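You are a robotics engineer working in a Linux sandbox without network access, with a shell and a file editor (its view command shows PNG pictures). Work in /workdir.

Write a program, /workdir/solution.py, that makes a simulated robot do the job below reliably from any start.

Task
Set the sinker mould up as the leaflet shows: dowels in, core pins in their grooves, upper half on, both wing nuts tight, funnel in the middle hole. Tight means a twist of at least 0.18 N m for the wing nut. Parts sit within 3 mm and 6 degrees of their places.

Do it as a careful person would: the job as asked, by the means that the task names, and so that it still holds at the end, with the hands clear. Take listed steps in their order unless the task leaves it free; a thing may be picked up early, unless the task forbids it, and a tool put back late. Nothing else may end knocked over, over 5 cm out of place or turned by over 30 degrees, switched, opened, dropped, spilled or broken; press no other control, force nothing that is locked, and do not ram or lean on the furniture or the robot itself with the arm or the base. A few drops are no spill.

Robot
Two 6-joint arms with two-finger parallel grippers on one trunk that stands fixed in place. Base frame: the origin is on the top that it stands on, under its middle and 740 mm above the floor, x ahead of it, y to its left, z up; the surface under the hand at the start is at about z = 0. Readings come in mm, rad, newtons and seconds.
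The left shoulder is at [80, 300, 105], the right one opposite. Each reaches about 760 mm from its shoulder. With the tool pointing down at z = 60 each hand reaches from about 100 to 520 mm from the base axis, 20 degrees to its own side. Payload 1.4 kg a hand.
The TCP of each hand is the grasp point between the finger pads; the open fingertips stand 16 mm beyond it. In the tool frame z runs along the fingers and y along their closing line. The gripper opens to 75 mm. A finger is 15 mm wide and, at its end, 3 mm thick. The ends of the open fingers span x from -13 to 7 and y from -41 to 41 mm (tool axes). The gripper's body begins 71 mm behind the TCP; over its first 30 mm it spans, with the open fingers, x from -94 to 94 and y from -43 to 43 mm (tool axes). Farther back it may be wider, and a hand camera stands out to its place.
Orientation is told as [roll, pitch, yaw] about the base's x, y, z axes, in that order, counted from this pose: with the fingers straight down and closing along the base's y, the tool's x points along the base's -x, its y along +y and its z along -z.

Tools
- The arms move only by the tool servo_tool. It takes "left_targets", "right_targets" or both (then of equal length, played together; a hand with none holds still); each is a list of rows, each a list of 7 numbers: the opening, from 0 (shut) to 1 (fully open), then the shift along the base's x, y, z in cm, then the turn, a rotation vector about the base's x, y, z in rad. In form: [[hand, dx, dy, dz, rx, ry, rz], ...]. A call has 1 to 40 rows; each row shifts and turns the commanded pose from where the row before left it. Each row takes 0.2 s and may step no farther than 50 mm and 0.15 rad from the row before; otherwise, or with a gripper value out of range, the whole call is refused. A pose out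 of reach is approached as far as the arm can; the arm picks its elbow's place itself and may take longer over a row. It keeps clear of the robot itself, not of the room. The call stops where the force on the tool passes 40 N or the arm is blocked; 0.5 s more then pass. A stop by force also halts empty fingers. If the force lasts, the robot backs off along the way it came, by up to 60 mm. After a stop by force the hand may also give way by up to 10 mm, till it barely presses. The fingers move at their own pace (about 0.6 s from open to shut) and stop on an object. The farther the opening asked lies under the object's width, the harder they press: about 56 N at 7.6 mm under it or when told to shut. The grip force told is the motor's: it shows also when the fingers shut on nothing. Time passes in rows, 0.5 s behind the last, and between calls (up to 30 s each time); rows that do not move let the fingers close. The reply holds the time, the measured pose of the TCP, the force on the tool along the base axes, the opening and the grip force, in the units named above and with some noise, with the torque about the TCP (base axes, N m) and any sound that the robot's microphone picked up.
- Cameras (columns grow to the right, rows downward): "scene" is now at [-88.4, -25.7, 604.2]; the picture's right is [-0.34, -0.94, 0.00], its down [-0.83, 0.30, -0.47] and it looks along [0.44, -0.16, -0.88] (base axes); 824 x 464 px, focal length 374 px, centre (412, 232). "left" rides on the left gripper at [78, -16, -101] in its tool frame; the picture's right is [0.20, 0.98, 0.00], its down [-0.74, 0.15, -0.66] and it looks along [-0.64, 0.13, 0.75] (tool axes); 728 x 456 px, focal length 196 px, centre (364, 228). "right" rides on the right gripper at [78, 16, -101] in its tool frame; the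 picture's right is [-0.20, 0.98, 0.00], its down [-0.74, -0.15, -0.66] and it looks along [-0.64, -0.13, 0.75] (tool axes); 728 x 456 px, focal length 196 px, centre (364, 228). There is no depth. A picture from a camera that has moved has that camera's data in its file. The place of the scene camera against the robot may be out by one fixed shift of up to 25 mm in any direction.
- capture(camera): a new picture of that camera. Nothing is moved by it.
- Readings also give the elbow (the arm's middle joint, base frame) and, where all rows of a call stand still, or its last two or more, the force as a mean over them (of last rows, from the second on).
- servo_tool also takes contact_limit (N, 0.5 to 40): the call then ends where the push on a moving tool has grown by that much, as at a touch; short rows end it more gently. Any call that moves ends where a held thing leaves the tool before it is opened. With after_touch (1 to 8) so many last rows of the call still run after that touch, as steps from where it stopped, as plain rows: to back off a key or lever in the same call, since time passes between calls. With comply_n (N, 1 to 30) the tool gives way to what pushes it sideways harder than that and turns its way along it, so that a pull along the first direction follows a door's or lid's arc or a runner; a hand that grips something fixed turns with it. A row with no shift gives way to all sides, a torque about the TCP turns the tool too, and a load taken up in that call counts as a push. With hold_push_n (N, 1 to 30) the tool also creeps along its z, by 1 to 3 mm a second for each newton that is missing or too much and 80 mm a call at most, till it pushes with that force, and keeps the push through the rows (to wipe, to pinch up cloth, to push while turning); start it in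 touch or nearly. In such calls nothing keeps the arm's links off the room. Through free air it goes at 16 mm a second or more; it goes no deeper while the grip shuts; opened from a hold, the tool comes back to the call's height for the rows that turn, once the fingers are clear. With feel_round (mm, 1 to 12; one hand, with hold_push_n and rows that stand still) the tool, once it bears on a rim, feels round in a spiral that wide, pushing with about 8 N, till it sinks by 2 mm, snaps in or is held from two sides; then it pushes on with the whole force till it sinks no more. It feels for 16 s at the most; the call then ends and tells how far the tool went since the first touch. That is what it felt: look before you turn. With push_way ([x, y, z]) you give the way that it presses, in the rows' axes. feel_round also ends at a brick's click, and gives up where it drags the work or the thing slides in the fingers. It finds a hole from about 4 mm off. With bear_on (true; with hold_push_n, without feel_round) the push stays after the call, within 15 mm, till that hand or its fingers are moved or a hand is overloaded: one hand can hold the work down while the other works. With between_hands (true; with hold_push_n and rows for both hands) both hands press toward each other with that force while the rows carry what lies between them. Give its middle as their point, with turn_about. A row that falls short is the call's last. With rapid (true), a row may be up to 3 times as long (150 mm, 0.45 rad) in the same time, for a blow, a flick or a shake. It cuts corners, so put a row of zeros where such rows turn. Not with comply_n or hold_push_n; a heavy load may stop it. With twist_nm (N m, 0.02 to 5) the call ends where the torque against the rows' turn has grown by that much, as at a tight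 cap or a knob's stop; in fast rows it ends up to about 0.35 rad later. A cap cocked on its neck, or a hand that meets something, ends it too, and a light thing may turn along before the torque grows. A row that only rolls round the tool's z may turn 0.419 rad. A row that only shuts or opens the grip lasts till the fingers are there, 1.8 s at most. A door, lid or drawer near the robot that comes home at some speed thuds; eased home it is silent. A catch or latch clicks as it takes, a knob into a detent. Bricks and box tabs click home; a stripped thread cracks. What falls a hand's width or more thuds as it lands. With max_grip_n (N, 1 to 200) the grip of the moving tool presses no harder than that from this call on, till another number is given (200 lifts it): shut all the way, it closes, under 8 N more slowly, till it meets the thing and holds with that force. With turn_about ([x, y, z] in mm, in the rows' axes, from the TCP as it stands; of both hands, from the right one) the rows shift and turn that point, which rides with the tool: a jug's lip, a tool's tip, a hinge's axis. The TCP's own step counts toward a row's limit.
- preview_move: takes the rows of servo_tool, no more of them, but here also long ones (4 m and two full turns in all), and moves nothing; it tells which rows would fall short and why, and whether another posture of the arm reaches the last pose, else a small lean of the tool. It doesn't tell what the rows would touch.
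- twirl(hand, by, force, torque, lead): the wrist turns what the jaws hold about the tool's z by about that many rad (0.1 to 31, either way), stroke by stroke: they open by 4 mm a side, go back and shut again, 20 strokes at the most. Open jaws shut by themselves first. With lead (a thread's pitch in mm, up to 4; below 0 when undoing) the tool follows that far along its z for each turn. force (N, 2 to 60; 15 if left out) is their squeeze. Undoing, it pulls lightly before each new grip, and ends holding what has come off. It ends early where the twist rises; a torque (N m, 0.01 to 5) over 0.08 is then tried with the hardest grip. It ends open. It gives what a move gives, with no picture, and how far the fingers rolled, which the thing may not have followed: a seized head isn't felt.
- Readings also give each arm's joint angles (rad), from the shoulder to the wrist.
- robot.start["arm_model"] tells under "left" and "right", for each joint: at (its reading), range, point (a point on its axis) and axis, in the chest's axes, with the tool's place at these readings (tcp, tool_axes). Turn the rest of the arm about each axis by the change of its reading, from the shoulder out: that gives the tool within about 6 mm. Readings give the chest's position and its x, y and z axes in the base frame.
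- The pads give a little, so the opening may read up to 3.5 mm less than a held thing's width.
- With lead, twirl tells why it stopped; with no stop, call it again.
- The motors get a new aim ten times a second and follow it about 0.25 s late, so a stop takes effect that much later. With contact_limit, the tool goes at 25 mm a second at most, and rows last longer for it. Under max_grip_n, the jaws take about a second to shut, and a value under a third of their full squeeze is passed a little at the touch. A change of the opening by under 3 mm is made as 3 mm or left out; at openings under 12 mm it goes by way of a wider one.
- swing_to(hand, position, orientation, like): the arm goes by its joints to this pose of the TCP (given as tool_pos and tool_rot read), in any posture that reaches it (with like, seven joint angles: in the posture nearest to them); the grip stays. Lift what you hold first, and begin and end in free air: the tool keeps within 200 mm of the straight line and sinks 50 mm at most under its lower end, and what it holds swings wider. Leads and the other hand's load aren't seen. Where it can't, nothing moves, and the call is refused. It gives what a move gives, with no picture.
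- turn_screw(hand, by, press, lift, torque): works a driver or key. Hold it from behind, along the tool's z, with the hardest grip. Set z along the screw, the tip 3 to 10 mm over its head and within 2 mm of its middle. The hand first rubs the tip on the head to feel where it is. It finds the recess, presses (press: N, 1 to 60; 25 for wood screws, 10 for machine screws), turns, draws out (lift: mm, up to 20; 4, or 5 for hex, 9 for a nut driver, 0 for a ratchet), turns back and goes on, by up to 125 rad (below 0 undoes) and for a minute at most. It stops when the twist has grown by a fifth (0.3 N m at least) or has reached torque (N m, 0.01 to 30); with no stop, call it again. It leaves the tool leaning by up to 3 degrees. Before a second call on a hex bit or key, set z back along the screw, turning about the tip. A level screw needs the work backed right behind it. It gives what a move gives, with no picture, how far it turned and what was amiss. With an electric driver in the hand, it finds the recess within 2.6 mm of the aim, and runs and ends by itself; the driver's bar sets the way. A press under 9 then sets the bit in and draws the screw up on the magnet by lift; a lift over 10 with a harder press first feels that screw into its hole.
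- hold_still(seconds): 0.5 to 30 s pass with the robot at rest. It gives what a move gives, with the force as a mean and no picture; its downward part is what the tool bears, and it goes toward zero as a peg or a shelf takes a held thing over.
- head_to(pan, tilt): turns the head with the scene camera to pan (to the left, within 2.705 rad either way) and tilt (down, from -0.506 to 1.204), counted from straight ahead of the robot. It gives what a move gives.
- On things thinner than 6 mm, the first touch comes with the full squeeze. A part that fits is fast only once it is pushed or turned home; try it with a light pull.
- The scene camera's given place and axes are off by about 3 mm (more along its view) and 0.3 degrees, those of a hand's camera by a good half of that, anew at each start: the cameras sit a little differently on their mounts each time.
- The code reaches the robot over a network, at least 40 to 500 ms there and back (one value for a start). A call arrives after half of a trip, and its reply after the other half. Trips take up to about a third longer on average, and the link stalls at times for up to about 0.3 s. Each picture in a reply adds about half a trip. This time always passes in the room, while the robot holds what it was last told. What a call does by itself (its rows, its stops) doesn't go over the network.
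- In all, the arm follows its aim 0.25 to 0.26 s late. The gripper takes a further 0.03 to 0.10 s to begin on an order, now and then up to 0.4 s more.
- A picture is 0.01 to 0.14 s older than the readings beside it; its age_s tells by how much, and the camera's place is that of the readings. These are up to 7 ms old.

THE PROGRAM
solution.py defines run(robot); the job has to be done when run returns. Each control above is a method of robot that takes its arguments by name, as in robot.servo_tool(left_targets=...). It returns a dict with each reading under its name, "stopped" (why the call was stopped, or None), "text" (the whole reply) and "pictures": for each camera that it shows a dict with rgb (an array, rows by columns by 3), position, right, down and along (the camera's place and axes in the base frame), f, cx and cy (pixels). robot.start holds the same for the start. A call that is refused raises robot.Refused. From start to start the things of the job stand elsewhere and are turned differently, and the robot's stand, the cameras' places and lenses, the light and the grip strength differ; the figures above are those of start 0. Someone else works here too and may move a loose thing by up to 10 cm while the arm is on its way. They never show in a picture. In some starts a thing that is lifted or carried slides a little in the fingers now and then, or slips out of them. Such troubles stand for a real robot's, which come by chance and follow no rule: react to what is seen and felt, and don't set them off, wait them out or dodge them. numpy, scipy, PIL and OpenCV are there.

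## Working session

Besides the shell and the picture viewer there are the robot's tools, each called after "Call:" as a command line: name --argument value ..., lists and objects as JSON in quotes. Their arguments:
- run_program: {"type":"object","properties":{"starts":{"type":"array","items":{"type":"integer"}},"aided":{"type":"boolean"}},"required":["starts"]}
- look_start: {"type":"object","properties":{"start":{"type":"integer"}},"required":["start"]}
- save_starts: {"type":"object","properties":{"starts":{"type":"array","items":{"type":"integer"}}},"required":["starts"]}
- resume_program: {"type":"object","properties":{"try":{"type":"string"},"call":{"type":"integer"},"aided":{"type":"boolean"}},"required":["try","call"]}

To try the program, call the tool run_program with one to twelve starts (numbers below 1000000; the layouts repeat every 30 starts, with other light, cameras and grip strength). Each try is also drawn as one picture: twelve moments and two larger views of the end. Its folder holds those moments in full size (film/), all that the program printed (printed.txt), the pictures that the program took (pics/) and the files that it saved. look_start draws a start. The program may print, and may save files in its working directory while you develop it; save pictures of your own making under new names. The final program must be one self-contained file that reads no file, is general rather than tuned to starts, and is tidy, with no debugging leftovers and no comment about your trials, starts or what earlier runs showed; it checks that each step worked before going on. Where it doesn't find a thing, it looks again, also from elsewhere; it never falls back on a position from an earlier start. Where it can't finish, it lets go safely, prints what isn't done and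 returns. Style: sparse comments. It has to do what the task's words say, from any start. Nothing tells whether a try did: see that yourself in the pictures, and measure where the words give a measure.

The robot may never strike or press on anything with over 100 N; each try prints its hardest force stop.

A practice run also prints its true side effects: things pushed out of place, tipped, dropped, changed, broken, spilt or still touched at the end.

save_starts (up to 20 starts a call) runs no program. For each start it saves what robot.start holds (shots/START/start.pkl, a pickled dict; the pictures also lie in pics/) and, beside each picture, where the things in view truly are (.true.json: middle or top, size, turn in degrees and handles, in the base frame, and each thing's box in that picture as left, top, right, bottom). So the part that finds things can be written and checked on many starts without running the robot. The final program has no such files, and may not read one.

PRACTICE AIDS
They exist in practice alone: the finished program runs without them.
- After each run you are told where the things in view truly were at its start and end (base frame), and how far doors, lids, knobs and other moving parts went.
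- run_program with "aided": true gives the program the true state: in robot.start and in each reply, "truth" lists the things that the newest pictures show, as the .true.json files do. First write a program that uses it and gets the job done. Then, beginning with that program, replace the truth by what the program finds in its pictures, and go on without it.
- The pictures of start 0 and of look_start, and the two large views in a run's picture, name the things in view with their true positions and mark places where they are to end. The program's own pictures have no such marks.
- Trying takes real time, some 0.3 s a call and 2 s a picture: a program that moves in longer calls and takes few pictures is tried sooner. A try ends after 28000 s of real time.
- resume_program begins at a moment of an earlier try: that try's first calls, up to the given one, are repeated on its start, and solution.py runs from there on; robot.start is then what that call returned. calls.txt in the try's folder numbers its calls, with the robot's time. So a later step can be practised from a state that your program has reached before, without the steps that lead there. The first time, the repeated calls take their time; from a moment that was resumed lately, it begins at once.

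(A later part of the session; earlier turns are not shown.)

```bash
cd /workdir && cat src/g_bench.py src/h_plan.py
```

```text
# ---------------------------------------------------------------- the bench: what stands where, and moving about it

CLEARANCE = 14


class Bench:
    def __init__(self, robot):
        self.robot, self.parts, self.leaflet = robot, [], None
        self.fixed_edges, self.fixed_boxes = board_edges(), [solid for solid, _ in fixtures()]
        self.gains, self.clearance = np.ones(3), CLEARANCE
        self.base = self.find_board()
        self.hands = [Hand(robot, side, self.base) for side in ('right', 'left')]

    # ---- the board and the leaflet, from the head

    def find_board(self):
        """The robot's base frame as seen from the board."""
        for aim in (None, (0, 1.0), (-0.4, 0.9), (0.4, 0.9)):
            if aim:
                self.robot.head_to(pan=aim[0], tilt=aim[1])
            picture = self.robot.capture(camera='scene')['pictures']['scene']
            view = View(picture, camera_pose(picture))
            cells = grid(np.arange(-100, 800, 4), np.arange(-700, 700, 4), [BOARD_TOP])
            colour = sample(view.rgb, view.project(cells).reshape(225, -1, 2)) + 1
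            r, g, b = np.moveaxis(colour, -1, 0)
            red = (r * b > 1.12 * g * g) & (r > 1.4 * g) & view.shows(cells).reshape(225, -1)
            _, labels, stats, _ = cv2.connectedComponentsWithStats(cv2.morphologyEx(
                red.astype(np.uint8), cv2.MORPH_OPEN, np.ones((3, 3), np.uint8)))
            if len(stats) < 2:
                continue
            patch = cells[labels.ravel() == 1 + stats[1:, cv2.CC_STAT_AREA].argmax(), :2]
            centre, _, angle = cv2.minAreaRect(patch.astype(np.float32))
            guess = inv(pose(about(Z, wrap(np.radians(angle), np.pi / 2)), (*centre, 0)))
            view.T = guess @ view.T
            good, seen, _ = search(view, self.fixed_edges + mould_edges(), self.fixed_boxes, 15, 0.015, 0.96)
            if good > max(300, 0.6 * seen):
                found = view.T @ inv(camera_pose(picture))
                yaw = np.arctan2(found[1, 0], found[0, 0])
                middle = apply(inv(found), (0, 0, 0))
                self.head_fix = found
                return inv(pose(about(Z, -yaw), (middle[0], middle[1], 0)))
        raise Trouble('the casting board is not in sight')

    def overview(self):
        picture = self.robot.capture(camera='scene')['pictures']['scene']
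        view = View(picture, self.head_fix @ camera_pose(picture))
        for hand in self.hands:
            for piece in hand.outline():
                view.fill(view.hidden, piece)
        edges, boxes, mat = self.marks()
        register(view, edges, boxes, (3, 0.005), (3, 2, 1.5))
        self.gains = view.balance(mat[~blocked(view.T[:3, 3], mat, boxes)], self.gains)
        return view

    def find_leaflet(self, view):
        """Fit the sheet's lower edge and corners: pale inside, table outside."""
        r, g, b = np.moveaxis(view.rgb, -1, 0)
        pale = ((b > 0.72 * r) & (g > 110)).astype(np.float32)
        across = np.linspace(-200, 200, 15)
        inside = [(3, y, 5) for y in across] + [(0.72 * z, s * 205, z) for s in (1, -1) for z in (8, 20, 32, 44)]
        outside = [(-6, y, 0) for y in across] + [(0.72 * z, s * 217, z) for s in (1, -1) for z in (8, 20, 32, 44)]
        tries = grid(np.arange(150, 330, 3), np.arange(-250, 251, 5), degrees(-10, 10, 1))
        T, score = pose(about(Z, tries[:, 2]), tries * (1, 1, 0)), 0
        for points, sign in ((inside, 1), (outside, -1)):
            for point in points:
                u, v = np.clip(view.project(apply(T, point)), 0, view.size - 1).astype(int).T
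                score = score + sign * pale[v, u] / len(points)
        best = tries[score > score.max() - 0.02].mean(0)
        self.leaflet = pose(about(Z, best[2]), best * (1, 1, 0)) if score.max() > 0.4 else None

    # ---- the model of the bench

    def every(self, kind):
        return [part for part in self.parts if part.kind is kind]

    def boxes(self, without=()):
        boxes = list(self.fixed_boxes)
        for part in self.parts:
            if part not in without and part.T is not None:
                low, high = part.kind.points.min(0), part.kind.points.max(0)
                boxes.append(box(*np.c_[low, high].ravel(), part.T))
        return boxes

    def marks(self):
        """The edges that place a picture, the boxes that may hide them, and spots of bare mat."""
        edges, boxes = self.fixed_edges + mould_edges(), self.boxes()
        for part in self.every(UPPER):
            if part.done or not part.handled:
                edges += upper_edges().moved(part.T if part.done else UPPER_REST)
        return edges, boxes, grid(np.arange(-135, 136, 10), np.arange(-250, 251, 10), [BOARD_TOP])

    def solids(self, without=()):
        """Everything known as convex pieces: its points, its colour and, if it can hide a part, its box."""
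        solids = [(corners(solid), *(('grey', None) if sort == 'stud' else (sort, solid))) for solid, sort in fixtures()]
        solids += [(lathe((2.5, STUD_TOP - 1), (2.5, STUD_TOP)) + (x, y, 0), 'brass', None) for x, y in STUDS]
        for part in self.parts:
            if part not in without and part.T is not None:
                for k, piece in enumerate(part.kind.pieces):
                    colour = ('blue', 'brass', 'grey')[k] if part.kind is PIN else part.kind.colour
                    solids.append((apply(part.T, piece), colour, box(*np.c_[piece.min(0), piece.max(0)].ravel(), part.T)))
        for hand in self.hands:
            foot = hand.foot() * (1, 1, 0)
            solids += [(foot + lathe((58, 0), (58, 150)), 'dark', None),
                       (foot + grid((-45, 45), (-105, 105), (0, 12)), 'dark', None)]
        return solids + [(apply(self.base, lathe((r, 0), (r, z))), 'dark', None) for r, z in ((65, 60), (45, 400))]

    def relief(self, without=()):
        return Relief([points for points, _, _ in self.solids(without)], self.leaflet)

    def backdrop(self, without=()):
        sheet = [(0.73 * z + x, y, z) for x in (-3, 60) for y in (-215, 215) for z in (0, 255)]
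        faces = [(apply(part.T, grid((-26, 26), (-70, 70), [9])), 'bright', None) for part in self.every(UPPER) if part.done]
        return ([] if self.leaflet is None else [(apply(self.leaflet, sheet), 'grey', None)]) + self.solids(without) + faces

    # ---- free moves

    def route(self, hand, goal, relief, cloud, clearance):
        """Joint readings that lead to the goal with room to spare, or None."""
        start = hand.q
        ends = hand.rough_pose(np.array([start, goal]))
        radii = (2, 7, 16)
        end_room = relief.headroom(ends, cloud, radii)[:, None] - 1.5

        def free(path):
            q = np.vstack([np.linspace(a, b, int(np.abs(b - a).max() / 0.02) + 2)
                           for a, b in zip([start] + path, path)])
            T = hand.rough_pose(q)
            away = norm(T[:, None, :3, 3] - ends[:, :3, 3]) + 100 * norm(T[:, None, :3, 0] - ends[:, :3, 0])
            need = np.where(away < 4 * vec(*radii)[:, None, None], end_room + 0.1 * away,
                            np.maximum(end_room + 0.3 * away, 3))
            return np.all(relief.headroom(T, cloud, radii) > np.minimum(need.min(-1), clearance))

        def raised(q, T, height):
            for lean in (0, 0.15, 0.3, 0.5, 0.8):
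                inward = unit((hand.foot() - T[:3, 3]) * (1, 1, 0))
                over = hand.rough(nudged(T, np.r_[height * Z, lean * np.cross(Z, inward)]))
                if hand.chain.margin(over) > 0.03 and np.abs(over - q).max() < 1.3:
                    return over
            return q - (0, height / 350, 0, 0, 0, 0)

        if free([goal]):
            return [goal]
        for top in (60, 90, 115, 140, 170, 210):
            path = [raised(q, T, top - T[2, 3]) for q, T in zip((start, goal), ends) if T[2, 3] < top] + [goal]
            if free(path):
                return path
        chance = np.random.default_rng(0)
        for _ in range(300):
            top = chance.uniform(40, 200)
            a, b = (raised(q, T, max(top - T[2, 3], 0)) for q, T in zip((start, goal), ends))
            between = a + (b - a) * chance.uniform(0, 1, 6) + chance.normal((0, -0.3, 0, 0, 0, 0), 0.25)
            if hand.chain.margin(between) > 0.05 and free([a, between, b, goal]):
                return [a, between, b, goal]
        return None

    def travel(self, hand, T, without=(), load=()):
        """Take the hand to T through free air, after putting the other one out of the way."""
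        other = self.hands[hand is self.hands[0]]
        if not other.parked:
            self.park(other)
        self.move(hand, hand.solve(T), without, load)
        hand.parked = False

    def move(self, hand, goal, without=(), load=()):
        cloud = np.vstack([hand_cloud(max(hand.gap, 75 * hand.opening)), *load])
        for clearance in (self.clearance, 8):
            path = self.route(hand, goal, self.relief(without), cloud, clearance)
            if path:
                break
        else:
            raise NoWay('no free way for the %s hand' % hand.side)
        if not hand.follow(path):
            raise Trouble('the %s hand was stopped: %s' % (hand.side, hand.reply['stopped']))

    def park(self, hand):
        foot = hand.chain.point[0]
        side = np.sign(foot[1])
        spot = foot * (1, 1, 0) + about(Z, side * 1.0) @ (280, 0, 160)
        self.move(hand, hand.chain.ik(hand_pose(spot, side * 1.0, -0.3)))
        hand.parked = True

    def viewpoint(self, hand, point, distance, heading=None, earlier=()):
        """A free tool pose with the point in plain view, or None. Without a heading: aslant, unlike earlier views."""
        tries = grid(circle(24), degrees(-45, 15, 15), (-15, 15, 50), (distance, distance + 20, distance + 45))
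        T = hand_pose(point, tries[:, 0], tries[:, 1]) @ pose(p=-np.c_[tries[:, 2], 0 * tries[:, 0], tries[:, 3]])
        q, eye = hand.rough(T), apply(T, hand.mount[:3, 3])
        cost = abs(tries[:, 1]) + (tries[:, 3] - distance) / 60
        if heading is None:
            way = unit(eye - point)
            cost += 0.2 * np.abs(q - hand.q).max(1) + 3 * abs(np.arcsin(way[:, 2]) - 1.03)
            for view in earlier:
                cost += 3 * ramp(np.arccos(np.minimum(way @ unit(view.T[:3, 3] - point), 1)), 0.95, 0)
        else:
            cost += abs(tries[:, 1]) + abs(wrap(tries[:, 0] - heading)) - tries[:, 2] / 100
        others = [solid for solid in self.boxes() if np.any(abs(apply(inv(solid[0]), point)) > solid[1])]
        cost += 3 * blocked(point + 3 * Z, eye, others)
        ok = (hand.chain.margin(q) > 0.08) & (self.relief().headroom(T, hand_cloud(75), [16])[0] > self.clearance - 2)
        return T[np.where(ok, cost, np.inf).argmin()] if ok.any() else None

    def look(self, hand, cover=(), loaded=False):
        return hand.look(self.marks(), cover, loaded)


# ---------------------------------------------------------------- choosing hands, grips and places to regrip

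BACK_OFF, PLAY, FARE = 34.0, 3.0, 4.0
MOULD_SPOTS = [vec(MOULD_X, y, UPPER_TOP) for y in (-32, 32)]
SLANTS = {(DOWEL, True): [0, -6, 6, -12, 12], (NUT, True): [0, -10, 10, -20, 20], (NUT, False): [0, 30],
          (FUNNEL, False): [0, 25, 45]}


def backed(T, distance=BACK_OFF):
    return T @ pose(p=(0, 0, -distance))


class Station:
    """Where a part is taken or put: its possible poses there, a cost for each, and how far it rises clear."""

    def __init__(self, kind, poses, lift, costs=0.0, rest=None, grips=None, side=None, alike=None):
        poses, alike = np.reshape(poses, (-1, 4, 4)), kind.alike if alike is None else alike
        self.poses = (poses[:, None] @ alike).reshape(-1, 4, 4)
        self.costs = np.repeat(np.broadcast_to(costs, len(poses)), len(alike))
        self.kind, self.lift, self.rest = kind, lift, poses[0] if rest is None else rest
        self.grips, self.side = np.ones(len(kind.grips), bool) if grips is None else grips, side
        self.final, self.upright = False, 0


def stance_costs(hand, T, width, lift, relief):
    """How awkward it is for the hand to stand at each of these poses with the part; inf where it can't."""
    cost = np.full(len(T), np.inf)
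    extremes = grid((7, -7), (-width / 2, width / 2), [14]), grid((-94, 97), (-29, 29), (-62, -97))[[0, 2, 5, 7]]
    k = np.flatnonzero(T[:, 2, 2] < -0.4)
    k = k[relief.headroom(T[k], np.vstack(extremes), [0])[0] > 0.8]
    if not len(k):
        return cost
    margin = np.min([hand.margin(S) for S in (T[k], backed(T[k]), shifted(T[k], lift * Z))], 0)
    k, margin = k[margin > 0.04], margin[margin > 0.04]
    cloud = hand_cloud(width + 2 * PLAY)
    room = relief.headroom(T[k], cloud, (2, 4, 7, 11))
    keep = room[0] > 0.8
    k, margin, room = k[keep], margin[keep], room[:, keep]
    on_way = np.minimum(*(relief.headroom(S, cloud[::2], [4])[0] for S in (backed(T[k]), backed(T[k], BACK_OFF / 2))))
    cost[k] = (3 * ramp(margin, 0.3, 0.04) ** 2 + 1.5 * np.arccos(np.minimum(-T[k, 2, 2], 1)) ** 2
               + 0.5 * ramp(room[0], 3.5, 0.8) + vec(1.5, 0.6, 0.3) @ (room[1:] < 0.8) + 3 * (on_way < 2)
               + ramp(norm(T[k, :2, 3] - hand.foot()[:2]), 380, 560) + 0.25 * ramp(np.sum(unit(T[k, :2, 3]) * -T[k, :2, 0], 1), -0.3, 1))
    return cost


def station_costs(hand, station, relief, wanted=True):
    """For each grip, its least cost at the station and the pose of the part that goes with it."""
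    kind = station.kind
    costs, poses = np.full(len(kind.grips), np.inf), np.zeros((len(kind.grips), 4, 4))
    wanted = wanted & (station.side in (None, hand.side))
    for width in np.unique(kind.widths[station.grips & wanted]):
        g = np.flatnonzero(station.grips & wanted & (kind.widths == width))
        T = (station.poses[None] @ kind.grips[g, None]).reshape(-1, 4, 4)
        lean = station.upright * (1 + T[:, 2, 2])
        table = stance_costs(hand, T, width, station.lift, relief) + np.where(lean < 3.5, lean, np.inf)
        table = table.reshape(len(g), -1) + station.costs
        costs[g], poses[g] = table.min(1), station.poses[table.argmin(1)]
    return costs, poses


def free_spots(hands, relief, kind, count=7):
    """Level places with room round them, well within reach and spread out; those for both arms come first."""
    P = grid(np.arange(-210, 131, 10), np.arange(-340, 341, 10), [0])
    P[:, 2] = relief.height(P)
    ring = P[:, None] + lathe((kind.radius - 2, 0), (0, 0), n=10)
    level = np.all(abs(relief.height(ring, 11) - P[:, 2:]) < 0.5, 1) & np.all(abs(relief.height(ring) - P[:, 2:]) < 0.5, 1)
    P = P[level & (P[:, 2] < BOARD_TOP + 1)]
    reach = np.array([norm((P - hand.foot())[:, :2]) for hand in hands])
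    around = P[:, None] + lathe((50, 0), (80, 0), (110, 0), n=12)
    merit = np.sum(ramp(reach, 450, 380) * ramp(reach, 190, 260), 0) + 0.3 * (P[:, 2] > 1)
    merit -= np.mean(np.minimum(relief.height(around, 16) - P[:, 2:], 70).clip(0), 1) / 25 + norm(P[:, :2]) / 1000
    spots = []
    while len(spots) < count and len(P):
        spots.append(P[merit.argmax()])
        merit = merit - 1.2 * ramp(norm(P - spots[-1]), 170, 30)
    return spots


def stopovers(hands, relief, kind):
    """Stations where the part may be set down and taken anew. Let go a little aslant, some parts settle by themselves."""
    out, spots = [], free_spots(hands, relief, kind, 6 if kind is NUT else 4)
    if kind is NUT:
        spots += [spot for spot in MOULD_SPOTS if abs(relief.height(spot, 16) - spot[2]) < 2]
    alike = kind.alike[abs(kind.alike[:, 1, 1]) > 0.999]
    for rest in kind.rests[:2]:
        upright = abs(rest[2, 2]) > 0.99
        slants = np.radians(SLANTS.get((kind, upright), [0]))
        axis = unit(np.cross(rest[2, :3], Z)) if not upright else Y if kind.round else X
        spins = circle(24) if kind.round and upright else [0]
        turns = [pose(about(Z, spin) @ about(axis, slant)) for spin in spins for slant in slants]
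        costs = np.tile((6 if kind is DOWEL else 2.5) * abs(slants), len(spins)) + (kind is FUNNEL) * upright
        for spot in spots:
            for yaw in circle(12)[:1 if kind.round and upright else 6 if upright else 12]:
                T = shifted(pose(about(Z, yaw)) @ rest, spot)
                poses = [grounded(kind, T @ turn, relief) for turn in turns]
                out.append((Station(kind, poses, 20, costs, T, alike=alike),
                            Station(kind, T, 20, alike=None if upright else alike)))
    return out


class Move:
    """One hand takes a part from one pose with one grip and puts it in another at a station."""

    def __init__(self, cost, hand, g, start, end, station, lift):
        self.cost, self.hand, self.start, self.end, self.station, self.lift = cost, hand, start, end, station, lift
        self.grip, self.width = station.kind.grips[g], station.kind.widths[g]


def prospects(hands, relief, goal):
    """The stopovers, each with the cost of going on from there to the goal."""
    kind, nodes = goal.kind, stopovers(hands, relief, goal.kind)
    ahead = np.array([station_costs(hand, goal, relief)[0] for hand in hands])
    for depth in range(3):
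        onward = np.array([np.min([station_costs(hand, regrip, relief, np.isfinite(a))[0] + a + kind.costs + FARE
                                   for hand, a in zip(hands, ahead)]) for _, regrip in nodes])
        for k in np.argsort(onward)[:30 * (depth < 2)]:
            ahead = np.minimum(ahead, [station_costs(hand, nodes[k][0], relief)[0] + onward[k] for hand in hands])
    return [(put, cost) for (put, _), cost in zip(nodes, onward) if np.isfinite(cost)]


def cheapest(hands, relief, start, ends, shunned):
    """The cheapest move to one of the (station, further cost) pairs, or None. shunned lists tool poses that failed."""
    kind, best = start.kind, None
    for hand in hands:
        taking, starts = station_costs(hand, start, relief)
        for T in shunned:
            taking += 2.5 * (norm((starts @ kind.grips - T)[:, :3, :3].reshape(-1, 9)) < 0.4)
        for station, further in ends if np.isfinite(taking).any() else ():
            putting, poses = station_costs(hand, station, relief, np.isfinite(taking))
            costs = taking + putting + kind.costs + FARE + further + norm((poses - starts)[:, :3, 3]) / 300
            g = costs.argmin()
            if costs[g] < (best.cost if best else np.inf):
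                best = Move(costs[g], hand, g, starts[g], poses[g], station, start.lift)
    return best


def plan(hands, relief, T, goal, shunned):
    """The first move on the cheapest way from pose T to the goal station, or None."""
    start = Station(goal.kind, levelled(goal.kind, T, relief), 40 if goal.kind is UPPER else 20)
    move = cheapest(hands, relief, start, [(goal, 0)], shunned)
    if move and move.cost < 2 * FARE + 1.5:
        return move
    stops = prospects(hands, relief, goal)
    move = cheapest(hands, relief, start, [(goal, 0)] + stops, shunned)
    failures = sum(norm((S - T)[:3, 3]) < 35 for S in shunned)
    if goal.kind is not UPPER and stops and (move is None or failures > 1):
        return fetch(hands, relief, goal.kind, T, stops, shunned) or move
    return move


def pinched(kind, T):
    """A stand-in for the kind whose grips are all the ways to pinch it from above as it lies at T."""
    P, holds = np.vstack([skin(piece, 1.3) for piece in kind.pieces]) @ T[:3, :3].T, []
    xs, zs = np.arange(-20, 21, 2.0), np.arange(-20, 5, 2.0)
    places = grid(xs, [0], zs)
    for R in hand_pose((0, 0, 0), *grid(circle(24), degrees(-30, 30, 30)).T)[:, :3, :3]:
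        Q = np.float32(P @ R)
        x, z = Q[:, 0] - np.float32(xs[:, None, None]), Q[:, 2] - np.float32(zs[:, None])
        between = (z < 15) & (x < FINGER_FRONT) & (x > np.interp(-z, -FINGER[:, 0], FINGER[:, 2]))
        reach = np.array([np.where(between, s * Q[:, 1], -50).max(-1) for s in (1, -1)])
        touch = [between & (s * Q[:, 1] > side[..., None] - 0.5) for s, side in zip((1, -1), reach)]
        a, b = (np.float32(t) @ Q / np.maximum(t.sum(-1), 1)[..., None] for t in touch)
        skew = norm((a - b)[..., ::2]) / np.maximum(reach.sum(0), 1)
        near = np.ones((3, 3), np.uint8)
        most, least = (np.array([f(side, near) for side in reach]) for f in (cv2.dilate, cv2.erode))
        cost = 25 * cv2.dilate(skew, near) ** 2 + (reach - least).max(0) ** 2 / 2 + norm((a + b)[..., ::2]) / 20
        for k in np.flatnonzero((cost < 6) & (least.sum(0) > 2.5) & (most.sum(0) < 60)):
            high, low = most.reshape(2, -1)[:, k]
            grip = pose(T[:3, :3].T @ R) @ pose(p=places[k] + (high - low) / 2 * Y)
            holds.append((grip, 2 * np.ceil((high + low) / 2), cost.flat[k]))
    other = copy.copy(kind)
    other.grips, other.widths, other.costs = (np.array(column) for column in zip(*holds))
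    other.alike = np.eye(4)[None]
    return other


def fetch(hands, relief, kind, T, stops, shunned):
    """A move that only brings the part out to a stopover, as it lies."""
    poses, costs = [], []
    for station, onward in stops:
        M = (station.rest @ kind.alike @ inv(T))[:, :3, :3]
        turns = about(Z, np.arctan2(M[:, 1, 0] - M[:, 0, 1], M[:, 0, 0] + M[:, 1, 1]))
        unlike = norm((M - turns).reshape(-1, 9))
        if station.rest[2, 3] < MOULD_TOP:
            S = pose(turns[unlike.argmin()] @ T[:3, :3], station.rest[:3, 3])
            poses.append(shifted(grounded(kind, S, relief), 1.2 * Z))
            costs.append(onward + 5 * unlike.min())
    other, best = pinched(kind, T), np.argsort(costs)[:16]
    end = Station(other, np.array(poses)[best], 20, np.array(costs)[best])
    return cheapest(hands, relief, Station(other, T, 20), [(end, 0)], shunned)


def levelled(kind, T, relief):
    """A lying wing nut is gripped as if its wings were level, though it may have rolled a little."""
    if kind is NUT and abs(T[2, 2]) < 0.25 and abs(T[2, 0]) < 0.5:
        axis = unit(T[:3, 2] * (1, 1, 0))
        flat = pose(np.c_[np.cross(Z, axis), Z, axis], T[:3, 3] * (1, 1, 0) + (relief.height(T[:3, 3]) + 7.8) * Z)
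        if abs(flat[2, 3] - T[2, 3]) < 2.5:
            return flat
    if kind.round and abs(T[2, 2]) < 0.95:
        return T @ pose(about(Z, np.arctan2(T[2, 1], T[2, 0])))
    return T


def goal_station(kind, T):
    """The station at which a part that belongs at T is let go."""
    if kind is DOWEL:
        station = Station(kind, shifted(T, 3 * Z), 20, rest=T)
    elif kind is NUT:
        square = (kind.grips[:, 2, 2] < -0.999) & (kind.costs == 0)
        station = Station(kind, pose(about(Z, circle(24)[:12]), (*T[:2, 3], STUD_TOP + 10.5)), 12, rest=T, grips=square,
                          side='left' if T[1, 3] > 0 else 'right')
    else:
        station = Station(kind, shifted(T, {PIN: -2 * X, UPPER: -Z, FUNNEL: -Z}[kind]), 40 if kind is UPPER else 20, rest=T)
    station.final, station.upright = True, 5 if kind is PIN else 35
    return station
```

```bash
cd /workdir && cat src/i_eyes.py src/j_skill.py src/k_job.py
```

```text
# ---------------------------------------------------------------- finding the parts and keeping track of them

FIRST_LOOKS = [(-40, 130, -0.6), (-60, 70, -1.7), (-60, 150, 0.6), (90, 130, 0), (60, 60, -0.9),
               (-40, -130, 0.6), (-60, -70, 1.7), (-60, -150, -0.6), (-130, -230, 0), (30, -260, 0), (110, -110, 0.6)]
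MORE_LOOKS = [(x, y, turn) for x in (-170, -50, 70, 150) for y in (-340, -230, -120, 0, 120, 230, 340) for turn in (-0.8, 0.8)]


class Lost(Trouble):
    pass


class Missed(Trouble):
    pass


class Gone(Trouble):
    pass


def differs(kind, A, B):
    turn = norm(rotvec(A @ kind.alike @ inv(B))).min()
    return norm((A - B)[:3, 3]) > 3 or turn > 0.3


class Eyes:
    def __init__(self, bench):
        self.bench = bench

    def glance(self, point, distance, heading=None, earlier=()):
        """A picture of the point by whichever hand is better placed, or None."""
        bench = self.bench
        for hand in sorted(bench.hands, key=lambda hand: norm(hand.foot() - point) - 80 * (not hand.parked)):
            T = bench.viewpoint(hand, point, distance, heading, earlier)
            if T is not None:
                try:
                    hand.opening = 1.0
                    bench.travel(hand, T)
                except Trouble:
                    continue
                return bench.look(hand)
        return None

    def candidates(self, kind, views):
        """Poses of parts of this kind that are not yet known, best first."""
        solids, relief, found = self.bench.backdrop(), self.bench.relief(), []
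        cells = grid(np.arange(-270, 330, 3), np.arange(-450, 450, 3), [0])
        for spot in hot_spots([masked(view, kind, solids) for view in views], kind, relief, cells, len(SEATS[kind]) + 4):
            centre = spot + (relief.height(spot) + 12) * Z
            near = sorted((view for view in views if view.shows(centre)),
                          key=lambda view: norm(view.T[:3, 3] - centre) / view.f)[:3]
            if near and centre[2] < 110:
                found.append(locate([masked(view, kind, solids, centre) for view in near], kind, spot, relief))
        found = sorted((row for row in found if row[0] > 0.3), key=lambda row: -row[0])
        return [T for k, (_, T) in enumerate(found) if all(norm(T[:3, 3] - S[:3, 3]) > 11 for _, S in found[:k])]

    def clear_views(self, part, views):
        solids = self.bench.backdrop([part])
        return [masked(view, part.kind, solids, part.mark) for view in views]

    def examine(self, part):
        """Look at a part closely from two sides and place it anew. False if it isn't there."""
        part.views, score, spot, likely = [], 0, part.mark, [part.T]
        for _ in range(3):
            view = self.glance(part.mark, 45, None, part.views)
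            if view is None or not view.shows(part.mark):
                continue
            part.views.append(view)
            score, T = locate(self.clear_views(part, part.views), part.kind, spot, self.bench.relief([part]), likely)
            note('examine', part, score, T)
            if score > 0.4:
                spot = apply(T, part.kind.mark)
            if len(part.views) > 1 and not 0.3 < score < 0.68:
                break
        if len(part.views) < 2 or score < part.kind.sure:
            return False
        part.T = T
        return True

    def refresh(self, part, view):
        """Refine a part's pose with one more picture; it must still be where it was."""
        kind, views = part.kind, self.clear_views(part, part.views[-2:] + [view])
        T = fit(views, kind, part.T, (2, 2, 0.5, 0.02, 0.02, 0.1))
        last = agreement(views[-1:], kind, T)
        note('refresh', part, last, T)
        if last < 0.3 or norm(T[:3, 3] - part.place) > 4:
            raise Lost('the %s is not where it was' % kind.name)
        part.T = T
        if last < 0.7:
            score, other = locate(views, kind, part.mark, self.bench.relief([part]))
            if score > agreement(views, kind, T) + 0.08 and differs(kind, T, other):
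                part.T = other
                raise Lost('the %s does not lie as it seemed to' % kind.name)

    def apparent(self, part, view):
        """How far the part seems shifted in this picture, as far as that may be believed."""
        T = fit(self.clear_views(part, [view]), part.kind, part.T, (1.5, 1.5, 1.5, 0.01, 0.01, 0.01))
        doubt = max(view.doubt, 1.2 * (part.kind is NUT))
        return (T[:3, 3] - part.place) * doubt ** 2 / (doubt ** 2 + 0.4)

    def confirm(self, part, views):
        """Whether the views show the part just where it was last seen."""
        views = self.clear_views(part, views)
        T = fit(views, part.kind, part.T, NEAR)
        note('confirm', part, agreement(views, part.kind, T), T, (T[:3, 3] - part.place).round(1))
        return agreement(views, part.kind, T) > part.kind.sure and norm((T[:3, 3] - part.place) * (1, 1, 0.6)) < 1.2

    def find_again(self, part):
        self.bench.parts.remove(part)
        if not self.search(part.kind, part.place):
            raise Gone('a %s cannot be found' % part.kind.name)
        self.bench.parts[-1].handled = part.handled

    def adopt(self, kind, views):
        """Add what the views show of the missing parts of a kind, where a close look bears it out."""
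        bench = self.bench
        for T in self.candidates(kind, views)[:len(SEATS[kind]) + 2]:
            if len(bench.every(kind)) < len(SEATS[kind]):
                bench.parts.append(Part(kind, T))
                if not self.examine(bench.parts[-1]):
                    bench.parts.pop()
        return len(bench.every(kind)) == len(SEATS[kind])

    def search(self, kind, near=vec(0, -200, 0)):
        """Look round, first near the given place, till all parts of the kind are known. The hands keep high meanwhile."""
        looks = sorted(MORE_LOOKS, key=lambda look: norm(vec(*look[:2]) - near[:2]))
        looks = [(*near[:2], -0.8), (*near[:2], 0.8)] + looks[::2] + looks[1::2]
        self.bench.clearance = 42
        for k in range(0, len(looks), 3):
            views = [self.glance(vec(x, y, 0), 125, heading) for x, y, heading in looks[k:k + 3]]
            found = self.adopt(kind, [view for view in views if view is not None] + [self.bench.overview()])
            if found:
                break
        self.bench.clearance = CLEARANCE
        return found

    def survey(self):
        bench = self.bench
        bench.find_leaflet(bench.overview())
        for hand in bench.hands:
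            hand.find_mount([(bench.robot.capture(camera=hand.side)['pictures'][hand.side], hand.gap) for _ in range(2)])
        bench.parts = [Part(kind, T) for kind, poses in STORED.items() for T in poses]
        views = [self.glance(vec(x, y, 0), 125, heading) for x, y, heading in FIRST_LOOKS]
        views = [view for view in views if view is not None] + [bench.overview()]
        for kind in (FUNNEL, NUT, DOWEL):
            if not self.adopt(kind, views):
                self.search(kind)


# ---------------------------------------------------------------- handling one part

ENTRY = {DOWEL: 9, UPPER: 33, FUNNEL: 12}
HOPS = np.vstack([0 * Z, 0 * Z, lathe((2.4, 0), n=6)[[0, 3, 1, 4, 2, 5]], 0 * Z, lathe((4.4, 0), n=10)])
TUNE = dict(play=6, roll=0.2, fwd=0, press=1.5)
TWIST, PITCH = 0.27, 1.25


def squared(kind, held, width):
    """The pose in the hand that a part takes once the flat pads have closed on it."""
    grips = inv(kind.grips[kind.widths == width][:, None]) @ inv(kind.alike)
    lines = np.unique(grips[..., 1, :].reshape(-1, 4).round(3), axis=0)
    line = lines[(lines[:, :3] @ held[1, :3]).argmax()]
    if kind.round and abs(line[2]) < 0.5:
        line = np.r_[unit(held[1, :3] * (1, 1, 0)), 0]
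    turn = swing(held[:3, :3] @ line[:3], Y)
    return pose(turn @ held[:3, :3], vec(held[0, 3], line[3], held[2, 3]))


def easiest_yaw(hand, point):
    """The middle of the range through which the hand can turn above this point."""
    yaws = np.arctan2(*(point - hand.foot())[1::-1]) + degrees(-180, 180, 5)
    free = hand.margin(hand_pose(point + 12 * Z, yaws)) > 0.05
    if free.sum() < 24:
        raise NoWay('the %s hand cannot turn a wing nut here' % hand.side)
    return yaws[free].mean()


def yaw_of(T, near):
    return near + wrap(np.arctan2(-T[0, 1], T[1, 1]) - near)


class Carry:
    """A part on its way in a hand."""

    def __init__(self, eyes, part, move):
        self.eyes, self.bench, self.part, self.move = eyes, eyes.bench, part, move
        self.hand, self.kind, self.held = move.hand, move.station.kind, None

    @property
    def T(self):
        return self.hand.T @ self.held

    def holding(self):
        return self.held is not None and self.hand.gap > max(self.gap - 4, 0.4 * self.gap)

    def look(self):
        if not self.holding():
            raise Lost('the %s slipped out of the fingers' % self.kind.name)
        view = self.bench.look(self.hand, [apply(self.held, piece) for piece in self.kind.pieces], True)
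        mark(self)
        return view

    def play(self, T, most=9):
        """The widest opening of the fingers that has room at this pose."""
        relief = self.bench.relief([self.part])
        for play in range(most, 3, -1):
            gap = min(self.move.width + 2 * play, 75)
            if relief.headroom(np.array([T, backed(T, 15)]), hand_cloud(gap), [4]).min() > 0.8:
                return gap
        return self.move.width + 2 * PLAY

    def close_in(self):
        """Bring the open fingers round the part and check by eye that it lies between them. Gives its pose."""
        bench, hand, part, move = self.bench, self.hand, self.part, self.move
        relief = bench.relief([part])
        grip = inv(levelled(self.kind, part.T, relief)) @ move.start @ move.grip
        low = self.kind in (NUT, DOWEL) and abs(part.T[2, 2]) < 0.7
        hand.opening = self.play(move.start @ move.grip, TUNE['play'] if low else 9) / 75
        bench.travel(hand, backed(move.start @ move.grip))
        view = bench.look(hand)
        self.eyes.refresh(part, view)
        flat = levelled(self.kind, part.T, relief)
        roll = gap_to(flat, part.T)[3:] * (self.kind is NUT) * TUNE['roll']
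        target = nudged(flat, np.r_[20 * norm(roll) * Z - TUNE['fwd'] * flat[:3, 2] * low, roll]) @ grip
        shift = self.eyes.apparent(part, view)
        hand.straight(backed(shifted(target, shift), 22))
        for _ in range(3):
            hand.glide(shifted(target, shift), target[:3, 2], 15, 1.5, 1)
            room = relief.headroom(shifted(hand.T, -shift)[None], hand_cloud(hand.gap), [0])[0, 0]
            if low and 0 < room < 6:
                hand.sink(room + TUNE['press'])
            shift = self.eyes.apparent(part, bench.look(hand))
            miss = apply(inv(shifted(target, shift)), hand.T[:3, 3])
            say('#%d' % SPY.n, 'at grip %.1f' % room, 'miss', miss.round(1), 'shift', shift.round(1), 'roll %.0f' % np.degrees(np.arcsin(part.T[2, 0])))
            if abs(miss[1]) < (1.1 if low else 2) and norm(miss) < 3:
                break
        if norm(miss) > 6:
            raise Missed('the hand does not get to the %s' % self.kind.name)
        return shifted(flat, shift)

    def take(self):
        hand, part, move = self.hand, self.part, self.move
        T = self.close_in()
        before = hand.T
        hand.grip(0, self.kind.force)
        state('shut %d' % move.width, hand, before)
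        if abs(hand.gap + 1.5 - move.width) > 3 if self.kind is part.kind else hand.gap < 0.8:
            raise Missed('the fingers closed to %.0f mm on the %s' % (hand.gap, self.kind.name))
        self.held, self.gap = squared(self.kind, inv(hand.T) @ T, move.width), hand.gap
        self.origin = self.T
        self.look()
        part.T = None
        hand.straight(shifted(hand.T, move.lift * Z))
        self.look()
        note('lifted', part, 0, self.T, self.held[:3, 3])

    def bring(self, T):
        self.bench.travel(self.hand, T @ inv(self.held), load=[apply(self.held, self.kind.cloud)])
        self.look()
        note('brought', self.part, 0, self.T)

    def aligned(self, end):
        """Of the poses that look the same as this one, the one that keeps the hand nearest to the planned pose."""
        options = end @ self.kind.alike
        return options[norm((options @ inv(self.held) - end @ self.move.grip)[:, :3, :3].reshape(-1, 9)).argmin()]

    def aim(self, T):
        """Come down to T, look, and come down again if that shows the part to be off."""
        for _ in range(2):
            self.hand.glide(T @ inv(self.held), -Z)
            self.look()
            note('hover', self.part, 0, self.T, (self.T - T)[:3, 3].round(1))
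            if norm((self.T - T)[:2, 3]) < 0.95:
                return
        self.hand.glide(T @ inv(self.held), -Z)

    def insert(self, end, entry, least=4.5):
        """Lower the part to its end pose; entry is how far above that it meets the rim. If it does, try beside."""
        hand = self.hand
        for k, offset in enumerate(HOPS):
            hover = shifted(end, offset + (entry + 3) * Z)
            self.aim(hover) if k < 2 else hand.glide(hover @ inv(self.held), -Z)
            hand.sink(self.T[2, 3] - end[2, 3] - max(entry - 9, 0))
            state('sunk' + ' AGAIN' * bool(k), hand, end @ inv(self.held))
            if not self.holding():
                raise Lost('the %s slipped out of the fingers' % self.kind.name)
            if self.T[2, 3] - end[2, 3] < entry - least:
                if entry > 9:
                    hand.sink(entry - 9)
                self.look()
                note('in', self.part, 0, self.T)
                return
            hand.sink(-14)
        raise Trouble('the %s does not go in' % self.kind.name)

    def lay(self, end):
        self.hand.glide(shifted(end, 5 * Z) @ inv(self.held), -Z)
        self.hand.sink(self.T[2, 3] - end[2, 3] + 1)
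        state('laid', self.hand, end @ inv(self.held))
        self.look()
        note('laid', self.part, 0, self.T)

    def slide_home(self, x):
        """Push a pin along its groove till the ferrule nears the mould."""
        for _ in range(4):
            if self.T[0, 3] < x:
                self.hand.straight(shifted(self.hand.T, min(x + 1.2 - self.T[0, 3], 3) * X), 1.5)
                note('pushed', self.part, 0, self.T, self.hand.force)

    def start_thread(self, point):
        """Set the nut on its stud and give it the first half turn."""
        middle = easiest_yaw(self.hand, point)

        def nut(yaw, z):
            R = hand_pose((0, 0, 0), yaw)[:3, :3] @ self.held[:3, :3]
            return pose(swing(R[:, 2], Z) @ R, (*point[:2], z))

        self.bring(nut(middle + np.pi / 2, point[2] + 16))
        self.insert(nut(middle + np.pi / 2, point[2] - 9), 9, 3.5)
        z = self.T[2, 3]
        self.hand.through([nut(yaw, z) @ inv(self.held) for yaw in middle + degrees(83, -90, -7.5)], twist_nm=0.2)
        state('turned', self.hand)

    def put(self):
        kind, final, end = self.kind, self.move.station.final, self.aligned(self.move.end)
        if final and kind is NUT:
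            self.start_thread(end[:3, 3])
        elif final and kind in ENTRY:
            self.bring(shifted(end, (ENTRY[kind] + 16) * Z))
            self.insert(end, ENTRY[kind])
        else:
            self.bring(shifted(end, 16 * Z))
            self.lay(end)
            if final:
                self.slide_home(self.move.station.rest[0, 3])
        self.release()

    def release(self):
        hand = self.hand
        self.part.T, self.held = self.T, None
        hand.grip(max(self.play(hand.T), hand.gap + 4))
        hand.withdraw(BACK_OFF)

    def put_back(self):
        """Set the part down where it came from or on a free spot, or else right here."""
        hand, relief = self.hand, self.bench.relief()
        hand.sink(-25)
        ends = np.array([self.origin] + [grounded(self.kind, pose(R, spot), relief)
                                         for R in about(Z, circle(12)) @ self.origin[:3, :3]
                                         for spot in free_spots([hand], relief, self.kind, 4)])
        costs = stance_costs(hand, ends @ inv(self.held), self.move.width, 20, relief) + np.sign(np.arange(len(ends)))
        for k in np.argsort(costs)[:min(np.isfinite(costs).sum(), 5)]:
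            try:
                self.bring(shifted(ends[k], 16 * Z))
            except NoWay:
                continue
            return self.lay(ends[k])
        room = relief.headroom(hand.T[None], np.vstack([hand_cloud(hand.gap), apply(self.held, self.kind.cloud)]), [2])
        return hand.sink(room[0, 0])

    def give_up(self):
        """Put down what is still held, let go and draw the hand back."""
        if self.holding():
            self.part.T = None
            try:
                self.put_back()
            except Trouble as trouble:
                print('Setback: %s.' % trouble)
        if self.held is not None:
            self.release()
        else:
            self.hand.grip(max(self.play(self.hand.T), self.hand.gap + 4))
            self.hand.withdraw(25)


class Tightening:
    """Runs a wing nut down its stud by half turns, holding it at the wing tips."""

    def __init__(self, eyes, part, seat):
        self.eyes, self.bench, self.part, self.seat = eyes, eyes.bench, part, seat[:3, 3]
        self.hand = self.bench.hands[int(self.seat[1] > 0)]
        self.middle, self.drag = easiest_yaw(self.hand, self.seat), None

    def over(self, yaw):
        return hand_pose((*self.seat[:2], self.part.place[2] + 10.5), yaw)

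    def wings(self):
        """The hand's yaw at which the pads meet the wing tips, with a long stroke ahead and the wings leading a little."""
        yaw = np.arctan2(self.part.T[1, 0], self.part.T[0, 0]) + np.pi / 2 + 0.07
        return self.middle + 0.4 + wrap(yaw - self.middle - 0.4, np.pi)

    def yaw(self):
        return yaw_of(self.hand.T, self.middle)

    def turn_to(self, yaw, **options):
        yaws = np.linspace(self.yaw(), yaw, int(abs(yaw - self.yaw()) / 0.125) + 2)[1:]
        return self.hand.through([self.over(a) for a in yaws], **options)

    def take_hold(self):
        hand, part = self.hand, self.part
        self.turn_to(self.wings())
        views = self.eyes.clear_views(part, [self.bench.look(hand)])
        T = fit(views, NUT, part.T, THREADED)
        note('stroke', part, agreement(views, NUT, T), T, np.degrees(gap_to(part.T, T)[5]).round(1))
        if agreement(views, NUT, T) < 0.4:
            raise Lost('the wing nut is not as expected on its stud')
        part.T = pose(swing(T[:3, 2], Z) @ T[:3, :3], (*self.seat[:2], max(T[2, 3], self.seat[2])))
        self.turn_to(self.wings())
        hand.grip(0, 200)
        if abs(hand.gap - 37.7) > 2.5:
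            raise Missed('the fingers closed to %.0f mm on the wing nut' % hand.gap)

    def stroke(self):
        """Turn as far as the wrist goes. True once the nut is tight. The arm's own drag is measured while it runs free."""
        hand, end, start = self.hand, self.middle - np.pi / 2, self.yaw()
        height, readings, twists = self.part.place[2] - self.seat[2], [], [0.0, 0.0]
        measuring = self.drag is None and height > 3
        if height > 1.5 and not measuring:
            self.turn_to(end, twist_nm=0.15)
        while len(readings) < 40 and self.yaw() > end + 0.12 and hand.gap > 33:
            self.turn_to(max(self.yaw() - (0.2 if twists[-1] < 0.08 else 0.08), end), rest=2)
            readings.append((self.yaw(), hand.torque[2]))
            twists.append(hand.torque[2] - (0.08 if self.drag is None else np.polyval(self.drag, self.yaw())))
            if min(twists[-1], twists[-2] + 0.05) > TWIST:
                break
        if readings: say('twists', np.array([t for _, t in readings]), hand.gap, hand.force)
        tight = max(min(b, a + 0.05) for a, b in zip(twists, twists[1:])) > TWIST - 0.05 * (hand.gap <= 33)
        if measuring and len(readings) > 8 and not tight:
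            self.drag = np.polyfit(*zip(*readings), 2)
        turned = start - self.yaw()
        self.part.T = nudged(self.part.T, np.r_[-PITCH * turned / (2 * np.pi) * Z, -turned * Z])
        hand.grip(55)
        return tight

    def run(self):
        hand = self.hand
        hand.opening = 55 / 75
        self.bench.travel(hand, backed(self.over(self.wings())))
        self.eyes.refresh(self.part, self.bench.look(hand))
        try:
            hand.straight(self.over(self.wings()))
            for _ in range(24):
                self.take_hold()
                if self.stroke():
                    return
            raise Trouble('the wing nut does not get tight')
        finally:
            if hand.gap < 50:
                hand.grip(55)
            hand.withdraw(BACK_OFF)


# ---------------------------------------------------------------- the job

STEPS = [(kind, seat) for kind in (DOWEL, PIN, UPPER, NUT, FUNNEL) for seat in SEATS[kind]]


def seated(part, seat):
    """Whether a part sits at this seat; a wing nut may still be high on its stud."""
    kind, off = part.kind, part.place - seat[:3, 3]
    options = seat @ kind.alike
    if kind is UPPER:
        turn = norm(rotvec(options @ inv(part.T))).min()
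    else:
        turn = np.arccos(np.minimum(options[:, :3, 2] @ part.T[:3, 2], 1)).min()
    if kind is NUT:
        return norm(off[:2]) < 2.5 and off[2] < 12 and turn < 0.2
    return norm(off * (1, 1, 0.7)) < 2.2 and turn < (0.03 if kind is UPPER else 0.085)


class Job:
    def __init__(self, robot):
        self.bench = Bench(robot)
        self.eyes = Eyes(self.bench)
        self.filled = [None] * len(STEPS)

    def next_part(self, kind, seat, shunned):
        """A loose part of the kind, freshly looked at, and the first move for it; no move if it is at the seat."""
        bench, goal = self.bench, goal_station(kind, seat)
        loose = [part for part in bench.every(kind) if not part.done]
        if not loose and not self.eyes.search(kind):
            raise Gone('a %s cannot be found' % kind.name)
        loose = [part for part in bench.every(kind) if not part.done]
        for part in sorted(loose, key=lambda part: (not part.handled, norm(part.place - seat[:3, 3]))):
            unsure = part.handled or kind is NUT or not part.views
            if unsure and not (self.eyes.examine(part) or part.handled and self.eyes.examine(part)):
                self.eyes.find_again(part)
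                raise Lost('the %s was not where it had been' % kind.name)
            if seated(part, seat):
                return part, None
            move = plan(bench.hands, bench.relief([part]), part.T, goal, shunned)
            if move:
                return part, move
        raise NoWay('no grip reaches the %s' % kind.name)

    def fill(self, kind, seat):
        """Bring a part of this kind to the seat, by as many moves as it takes."""
        shunned, setbacks = [], 0
        for _ in range(26):
            carry = None
            try:
                part, move = self.next_part(kind, seat, shunned)
                part.handled = True
                if move:
                    say('PLAN', kind.name, '%.1f' % move.cost, move.hand.side, move.width, show(move.start @ move.grip), '->', show(move.end @ move.grip), move.station.final)
                    carry = Carry(self.eyes, part, move)
                    carry.take()
                    carry.put()
                    shunned = []
                    continue
                if kind is NUT and not part.tight:
                    Tightening(self.eyes, part, seat).run()
                    part.tight = True
                    continue
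                if kind is NUT and part.place[2] > seat[2, 3] + 2.5:
                    part.tight = False
                    raise Trouble('the wing nut is stuck above its seat')
                part.done, part.views = True, []
                return part
            except Trouble as trouble:
                print('Setback: %s.' % trouble)
                setbacks += 1
                if carry:
                    shunned.append(move.start @ move.grip)
                    carry.give_up()
                if setbacks > 8 or isinstance(trouble, Gone):
                    raise
        raise Trouble('the %s does not stay in its place' % kind.name)

    def review(self):
        """Look over what is in place and still in sight; what has shifted counts as not done."""
        covered = self.filled[len(SEATS[DOWEL] + SEATS[PIN])] is not None
        views = []
        for _ in range(2):
            views += [view for view in [self.eyes.glance(vec(MOULD_X - 15, 0, MOULD_TOP), 90, None, views)] if view]
        for k, (part, (kind, seat)) in enumerate(zip(self.filled, STEPS)):
            if part and not (covered and kind in (DOWEL, PIN)):
                part.done = self.eyes.confirm(part, views) or (self.eyes.examine(part) and seated(part, seat))
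                if not part.done:
                    self.filled[k], part.tight = None, False

    def run(self):
        self.eyes.survey()
        for stage in (len(SEATS[DOWEL] + SEATS[PIN]), len(STEPS)):
            for _ in range(4):
                for k, step in enumerate(STEPS[:stage]):
                    self.filled[k] = self.filled[k] or self.fill(*step)
                self.review()
                if all(self.filled[:stage]):
                    break
            else:
                raise Trouble('parts keep leaving their places')

    def finish(self):
        for hand in self.bench.hands:
            try:
                hand.grip(75)
                self.bench.park(hand)
            except Trouble as trouble:
                print('The %s hand is not parked: %s.' % (hand.side, trouble))


def run(robot):
    job = None
    try:
        job = Job(robot)
        job.run()
    except Trouble as trouble:
        print('Cannot go on: %s.' % trouble)
    if job:
        job.finish()
    left = [kind.name for k, (kind, _) in enumerate(STEPS) if not (job and job.filled[k])]
    print('Not done: %s.' % ', '.join(left) if left else 'The mould is set up.')
```

```bash
cd /workdir && ls runs | tail -30; cat sh.sh; grep -n -B12 -A6 "no free way" runs/026_start4/notes.txt | cut -c1-170 | head -70
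```

```text
019_start0
019_start23
019_start8
020_start0
021_start0
021_start2
022_start0
022_start2
023_start0
023_start2
024_start0
024_start1
024_start2
024_start3
024_start4
024_start5
025_start0
025_start15
025_start22
025_start28
025_start3
025_start4
025_start7
025_start9
026_start0
026_start10
026_start19
026_start4
026_start7
026_start8
#!/bin/bash
# sh.sh run pattern
grep -E "${2:-PLAN|STOP|Setback|AGAIN|twists|confirm|Cannot|Not done|set up}" /workdir/runs/$1/notes.txt | sed 's/  */ /g; s/\[ /[/g' | cut -c1-${3:-150}
106-#340 brought wing nut 0.00 [-190.   -69.2   24.9] t90 | err [-0.  -0.2 -0.1] t90
107-#349 laid r [ 0.8  0.7  0.1  0.7 -0.4  0.2] F [-0.3 -0.2  0.8] M [ 0.    0.01 -0.03] gap 37.7
108-#350 laid wing nut 0.00 [-188.8  -69.2    8. ] t91 | err [ 0.2 -0.2 -0. ] t91
109-#354 examine wing nut 0.84 [-188.7  -68.7    7.8] t90 | err [ 0.3 -0.7 -0.2] t90
110-#356 examine wing nut 0.86 [-188.9  -69.     7.8] t90 | err [ 0.1 -1.  -0.2] t90
111-PLAN TEST 6.4 right 39 -195,-72,17 y29 p30 r0 -> -183,-73,17 y149 p29 r0 9 0.25 1.5 2.5
112-#358 refresh wing nut 0.77 [-189.   -68.9    7.7] t89 | err [ 0.  -0.9 -0.3] t90
113-#365 JUMP right [ 0.   1.3  0.3  0.1 -0.2  0.4] (48, 60) 2.0
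114-#365 at grip 2.2 miss [-1.5  0.7 -0.5] shift [ 0.2  0.2 -0.2] roll 15
115-#366 shut 39 r [ 0.4  2.7 -0.6  0.8 -0.   0. ] F [-1.  -1.8  4. ] M [-0.03  0.07  0.02] gap 38.1
116-#367 JUMP right [-0.   0.   0.   0.  -0.1  0. ] (44, 55) 2.0
117-#369 lifted wing nut 0.00 [-189.9  -70.4   19.4] t89 | err [-0.9 -1.4 -0.6] t90 [ 3.28 -0.   11.33]
118:Setback no free way for the right hand
119-#372 brought wing nut 0.00 [  76.8 -236.6   39.7] t90 | err [-0.2 -2.6 -0.3] t91
120-#377 laid r [ 1.4 -0.9 -0.6  0.2  0.  -0. ] F [-0.2  0.2  1.3] M [-0.04  0.06 -0.03] gap 38.1
121-#378 laid wing nut 0.00 [  81.5 -241.2   21.3] t90 | err [-0.5 -2.2 -0.7] t91
122-#382 examine wing nut 0.82 [  81.3 -238.4   21.8] t90 | err [ 0.3  0.6 -0.2] t90
123-#384 examine wing nut 0.84 [  80.8 -238.3   21.8] t90 | err [-0.2  0.7 -0.2] t90
124-PLAN TEST 7.2 right 39 80,-245,31 y87 p30 r0 -> 2,-119,31 y0 p29 r0 9 0.0 1.5 0.3
--
250-#742 laid wing nut 0.00 [-189.1  -69.7    5.9] t91 | err [-1.1 -0.7 -2.1] t90
251-#747 examine wing nut 0.86 [-187.9  -69.7    7.8] t91 | err [ 0.1 -0.7 -0.2] t90
252-#750 examine wing nut 0.86 [-188.   -70.1    7.8] t90 | err [-0.  -1.1 -0.2] t90
253-PLAN TEST 6.4 right 39 -194,-73,17 y28 p30 r0 -> -190,-77,17 y90 p29 r0 4 0.25 1.5 0.3
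254-#752 refresh wing nut 0.78 [-188.1  -69.9    7.6] t90 | err [-0.1 -0.9 -0.4] t90
255-#759 JUMP right [-0.4  1.1  0.3  0.1 -0.2  0.4] (52, 58) 2.0
256-#759 at grip 2.3 miss [ 0.5  1.1 -1.8] shift [ 0.2  0.9 -0.2] roll 15
257-#765 JUMP right [-0.   0.1  0.1  0.  -0.1  0. ] (55, 60) 2.0
258-#765 at grip 2.4 miss [ 0.   0.1 -1.4] shift [ 0.2  0.7 -0.1] roll 15
259-#766 shut 39 r [ 0.   2.  -0.4  0.7 -0.1  0.2] F [-1.2  0.4  4.8] M [-0.11  0.05  0.  ] gap 38.1
260-#767 JUMP right [-0.1  0.2 -0.3 -0.  -0.2  0.1] (51, 59) 2.0
261-#769 lifted wing nut 0.00 [-189.1  -72.2   19.5] t89 | err [-0.1 -0.2 -0.5] t89 [ 1.18 -0.   12.82]
262:Setback no free way for the right hand
263-#772 brought wing nut 0.00 [  76.6 -237.1   39.8] t90 | err [-0.4 -1.1 -0.2] t90
264-#781 laid r [ 0.4  0.1 -0.2  0.1 -0.4 -0.3] F [ 0.1 -0.3  0.4] M [0.01 0.01 0.  ] gap 38.1
265-#782 laid wing nut 0.00 [  80.8 -240.4   21.6] t90 | err [-0.2 -0.4 -0.4] t90
266-#786 examine wing nut 0.81 [  80.9 -240.3   21.8] t90 | err [-0.1 -0.3 -0.2] t90
267-#788 examine wing nut 0.83 [  80.8 -239.9   21.8] t90 | err [-0.2  0.1 -0.2] t90
268-PLAN TEST 7.1 right 39 80,-247,31 y86 p30 r0 -> 79,-247,31 y90 p29 r0 9 0.25 1.5 0.3
```

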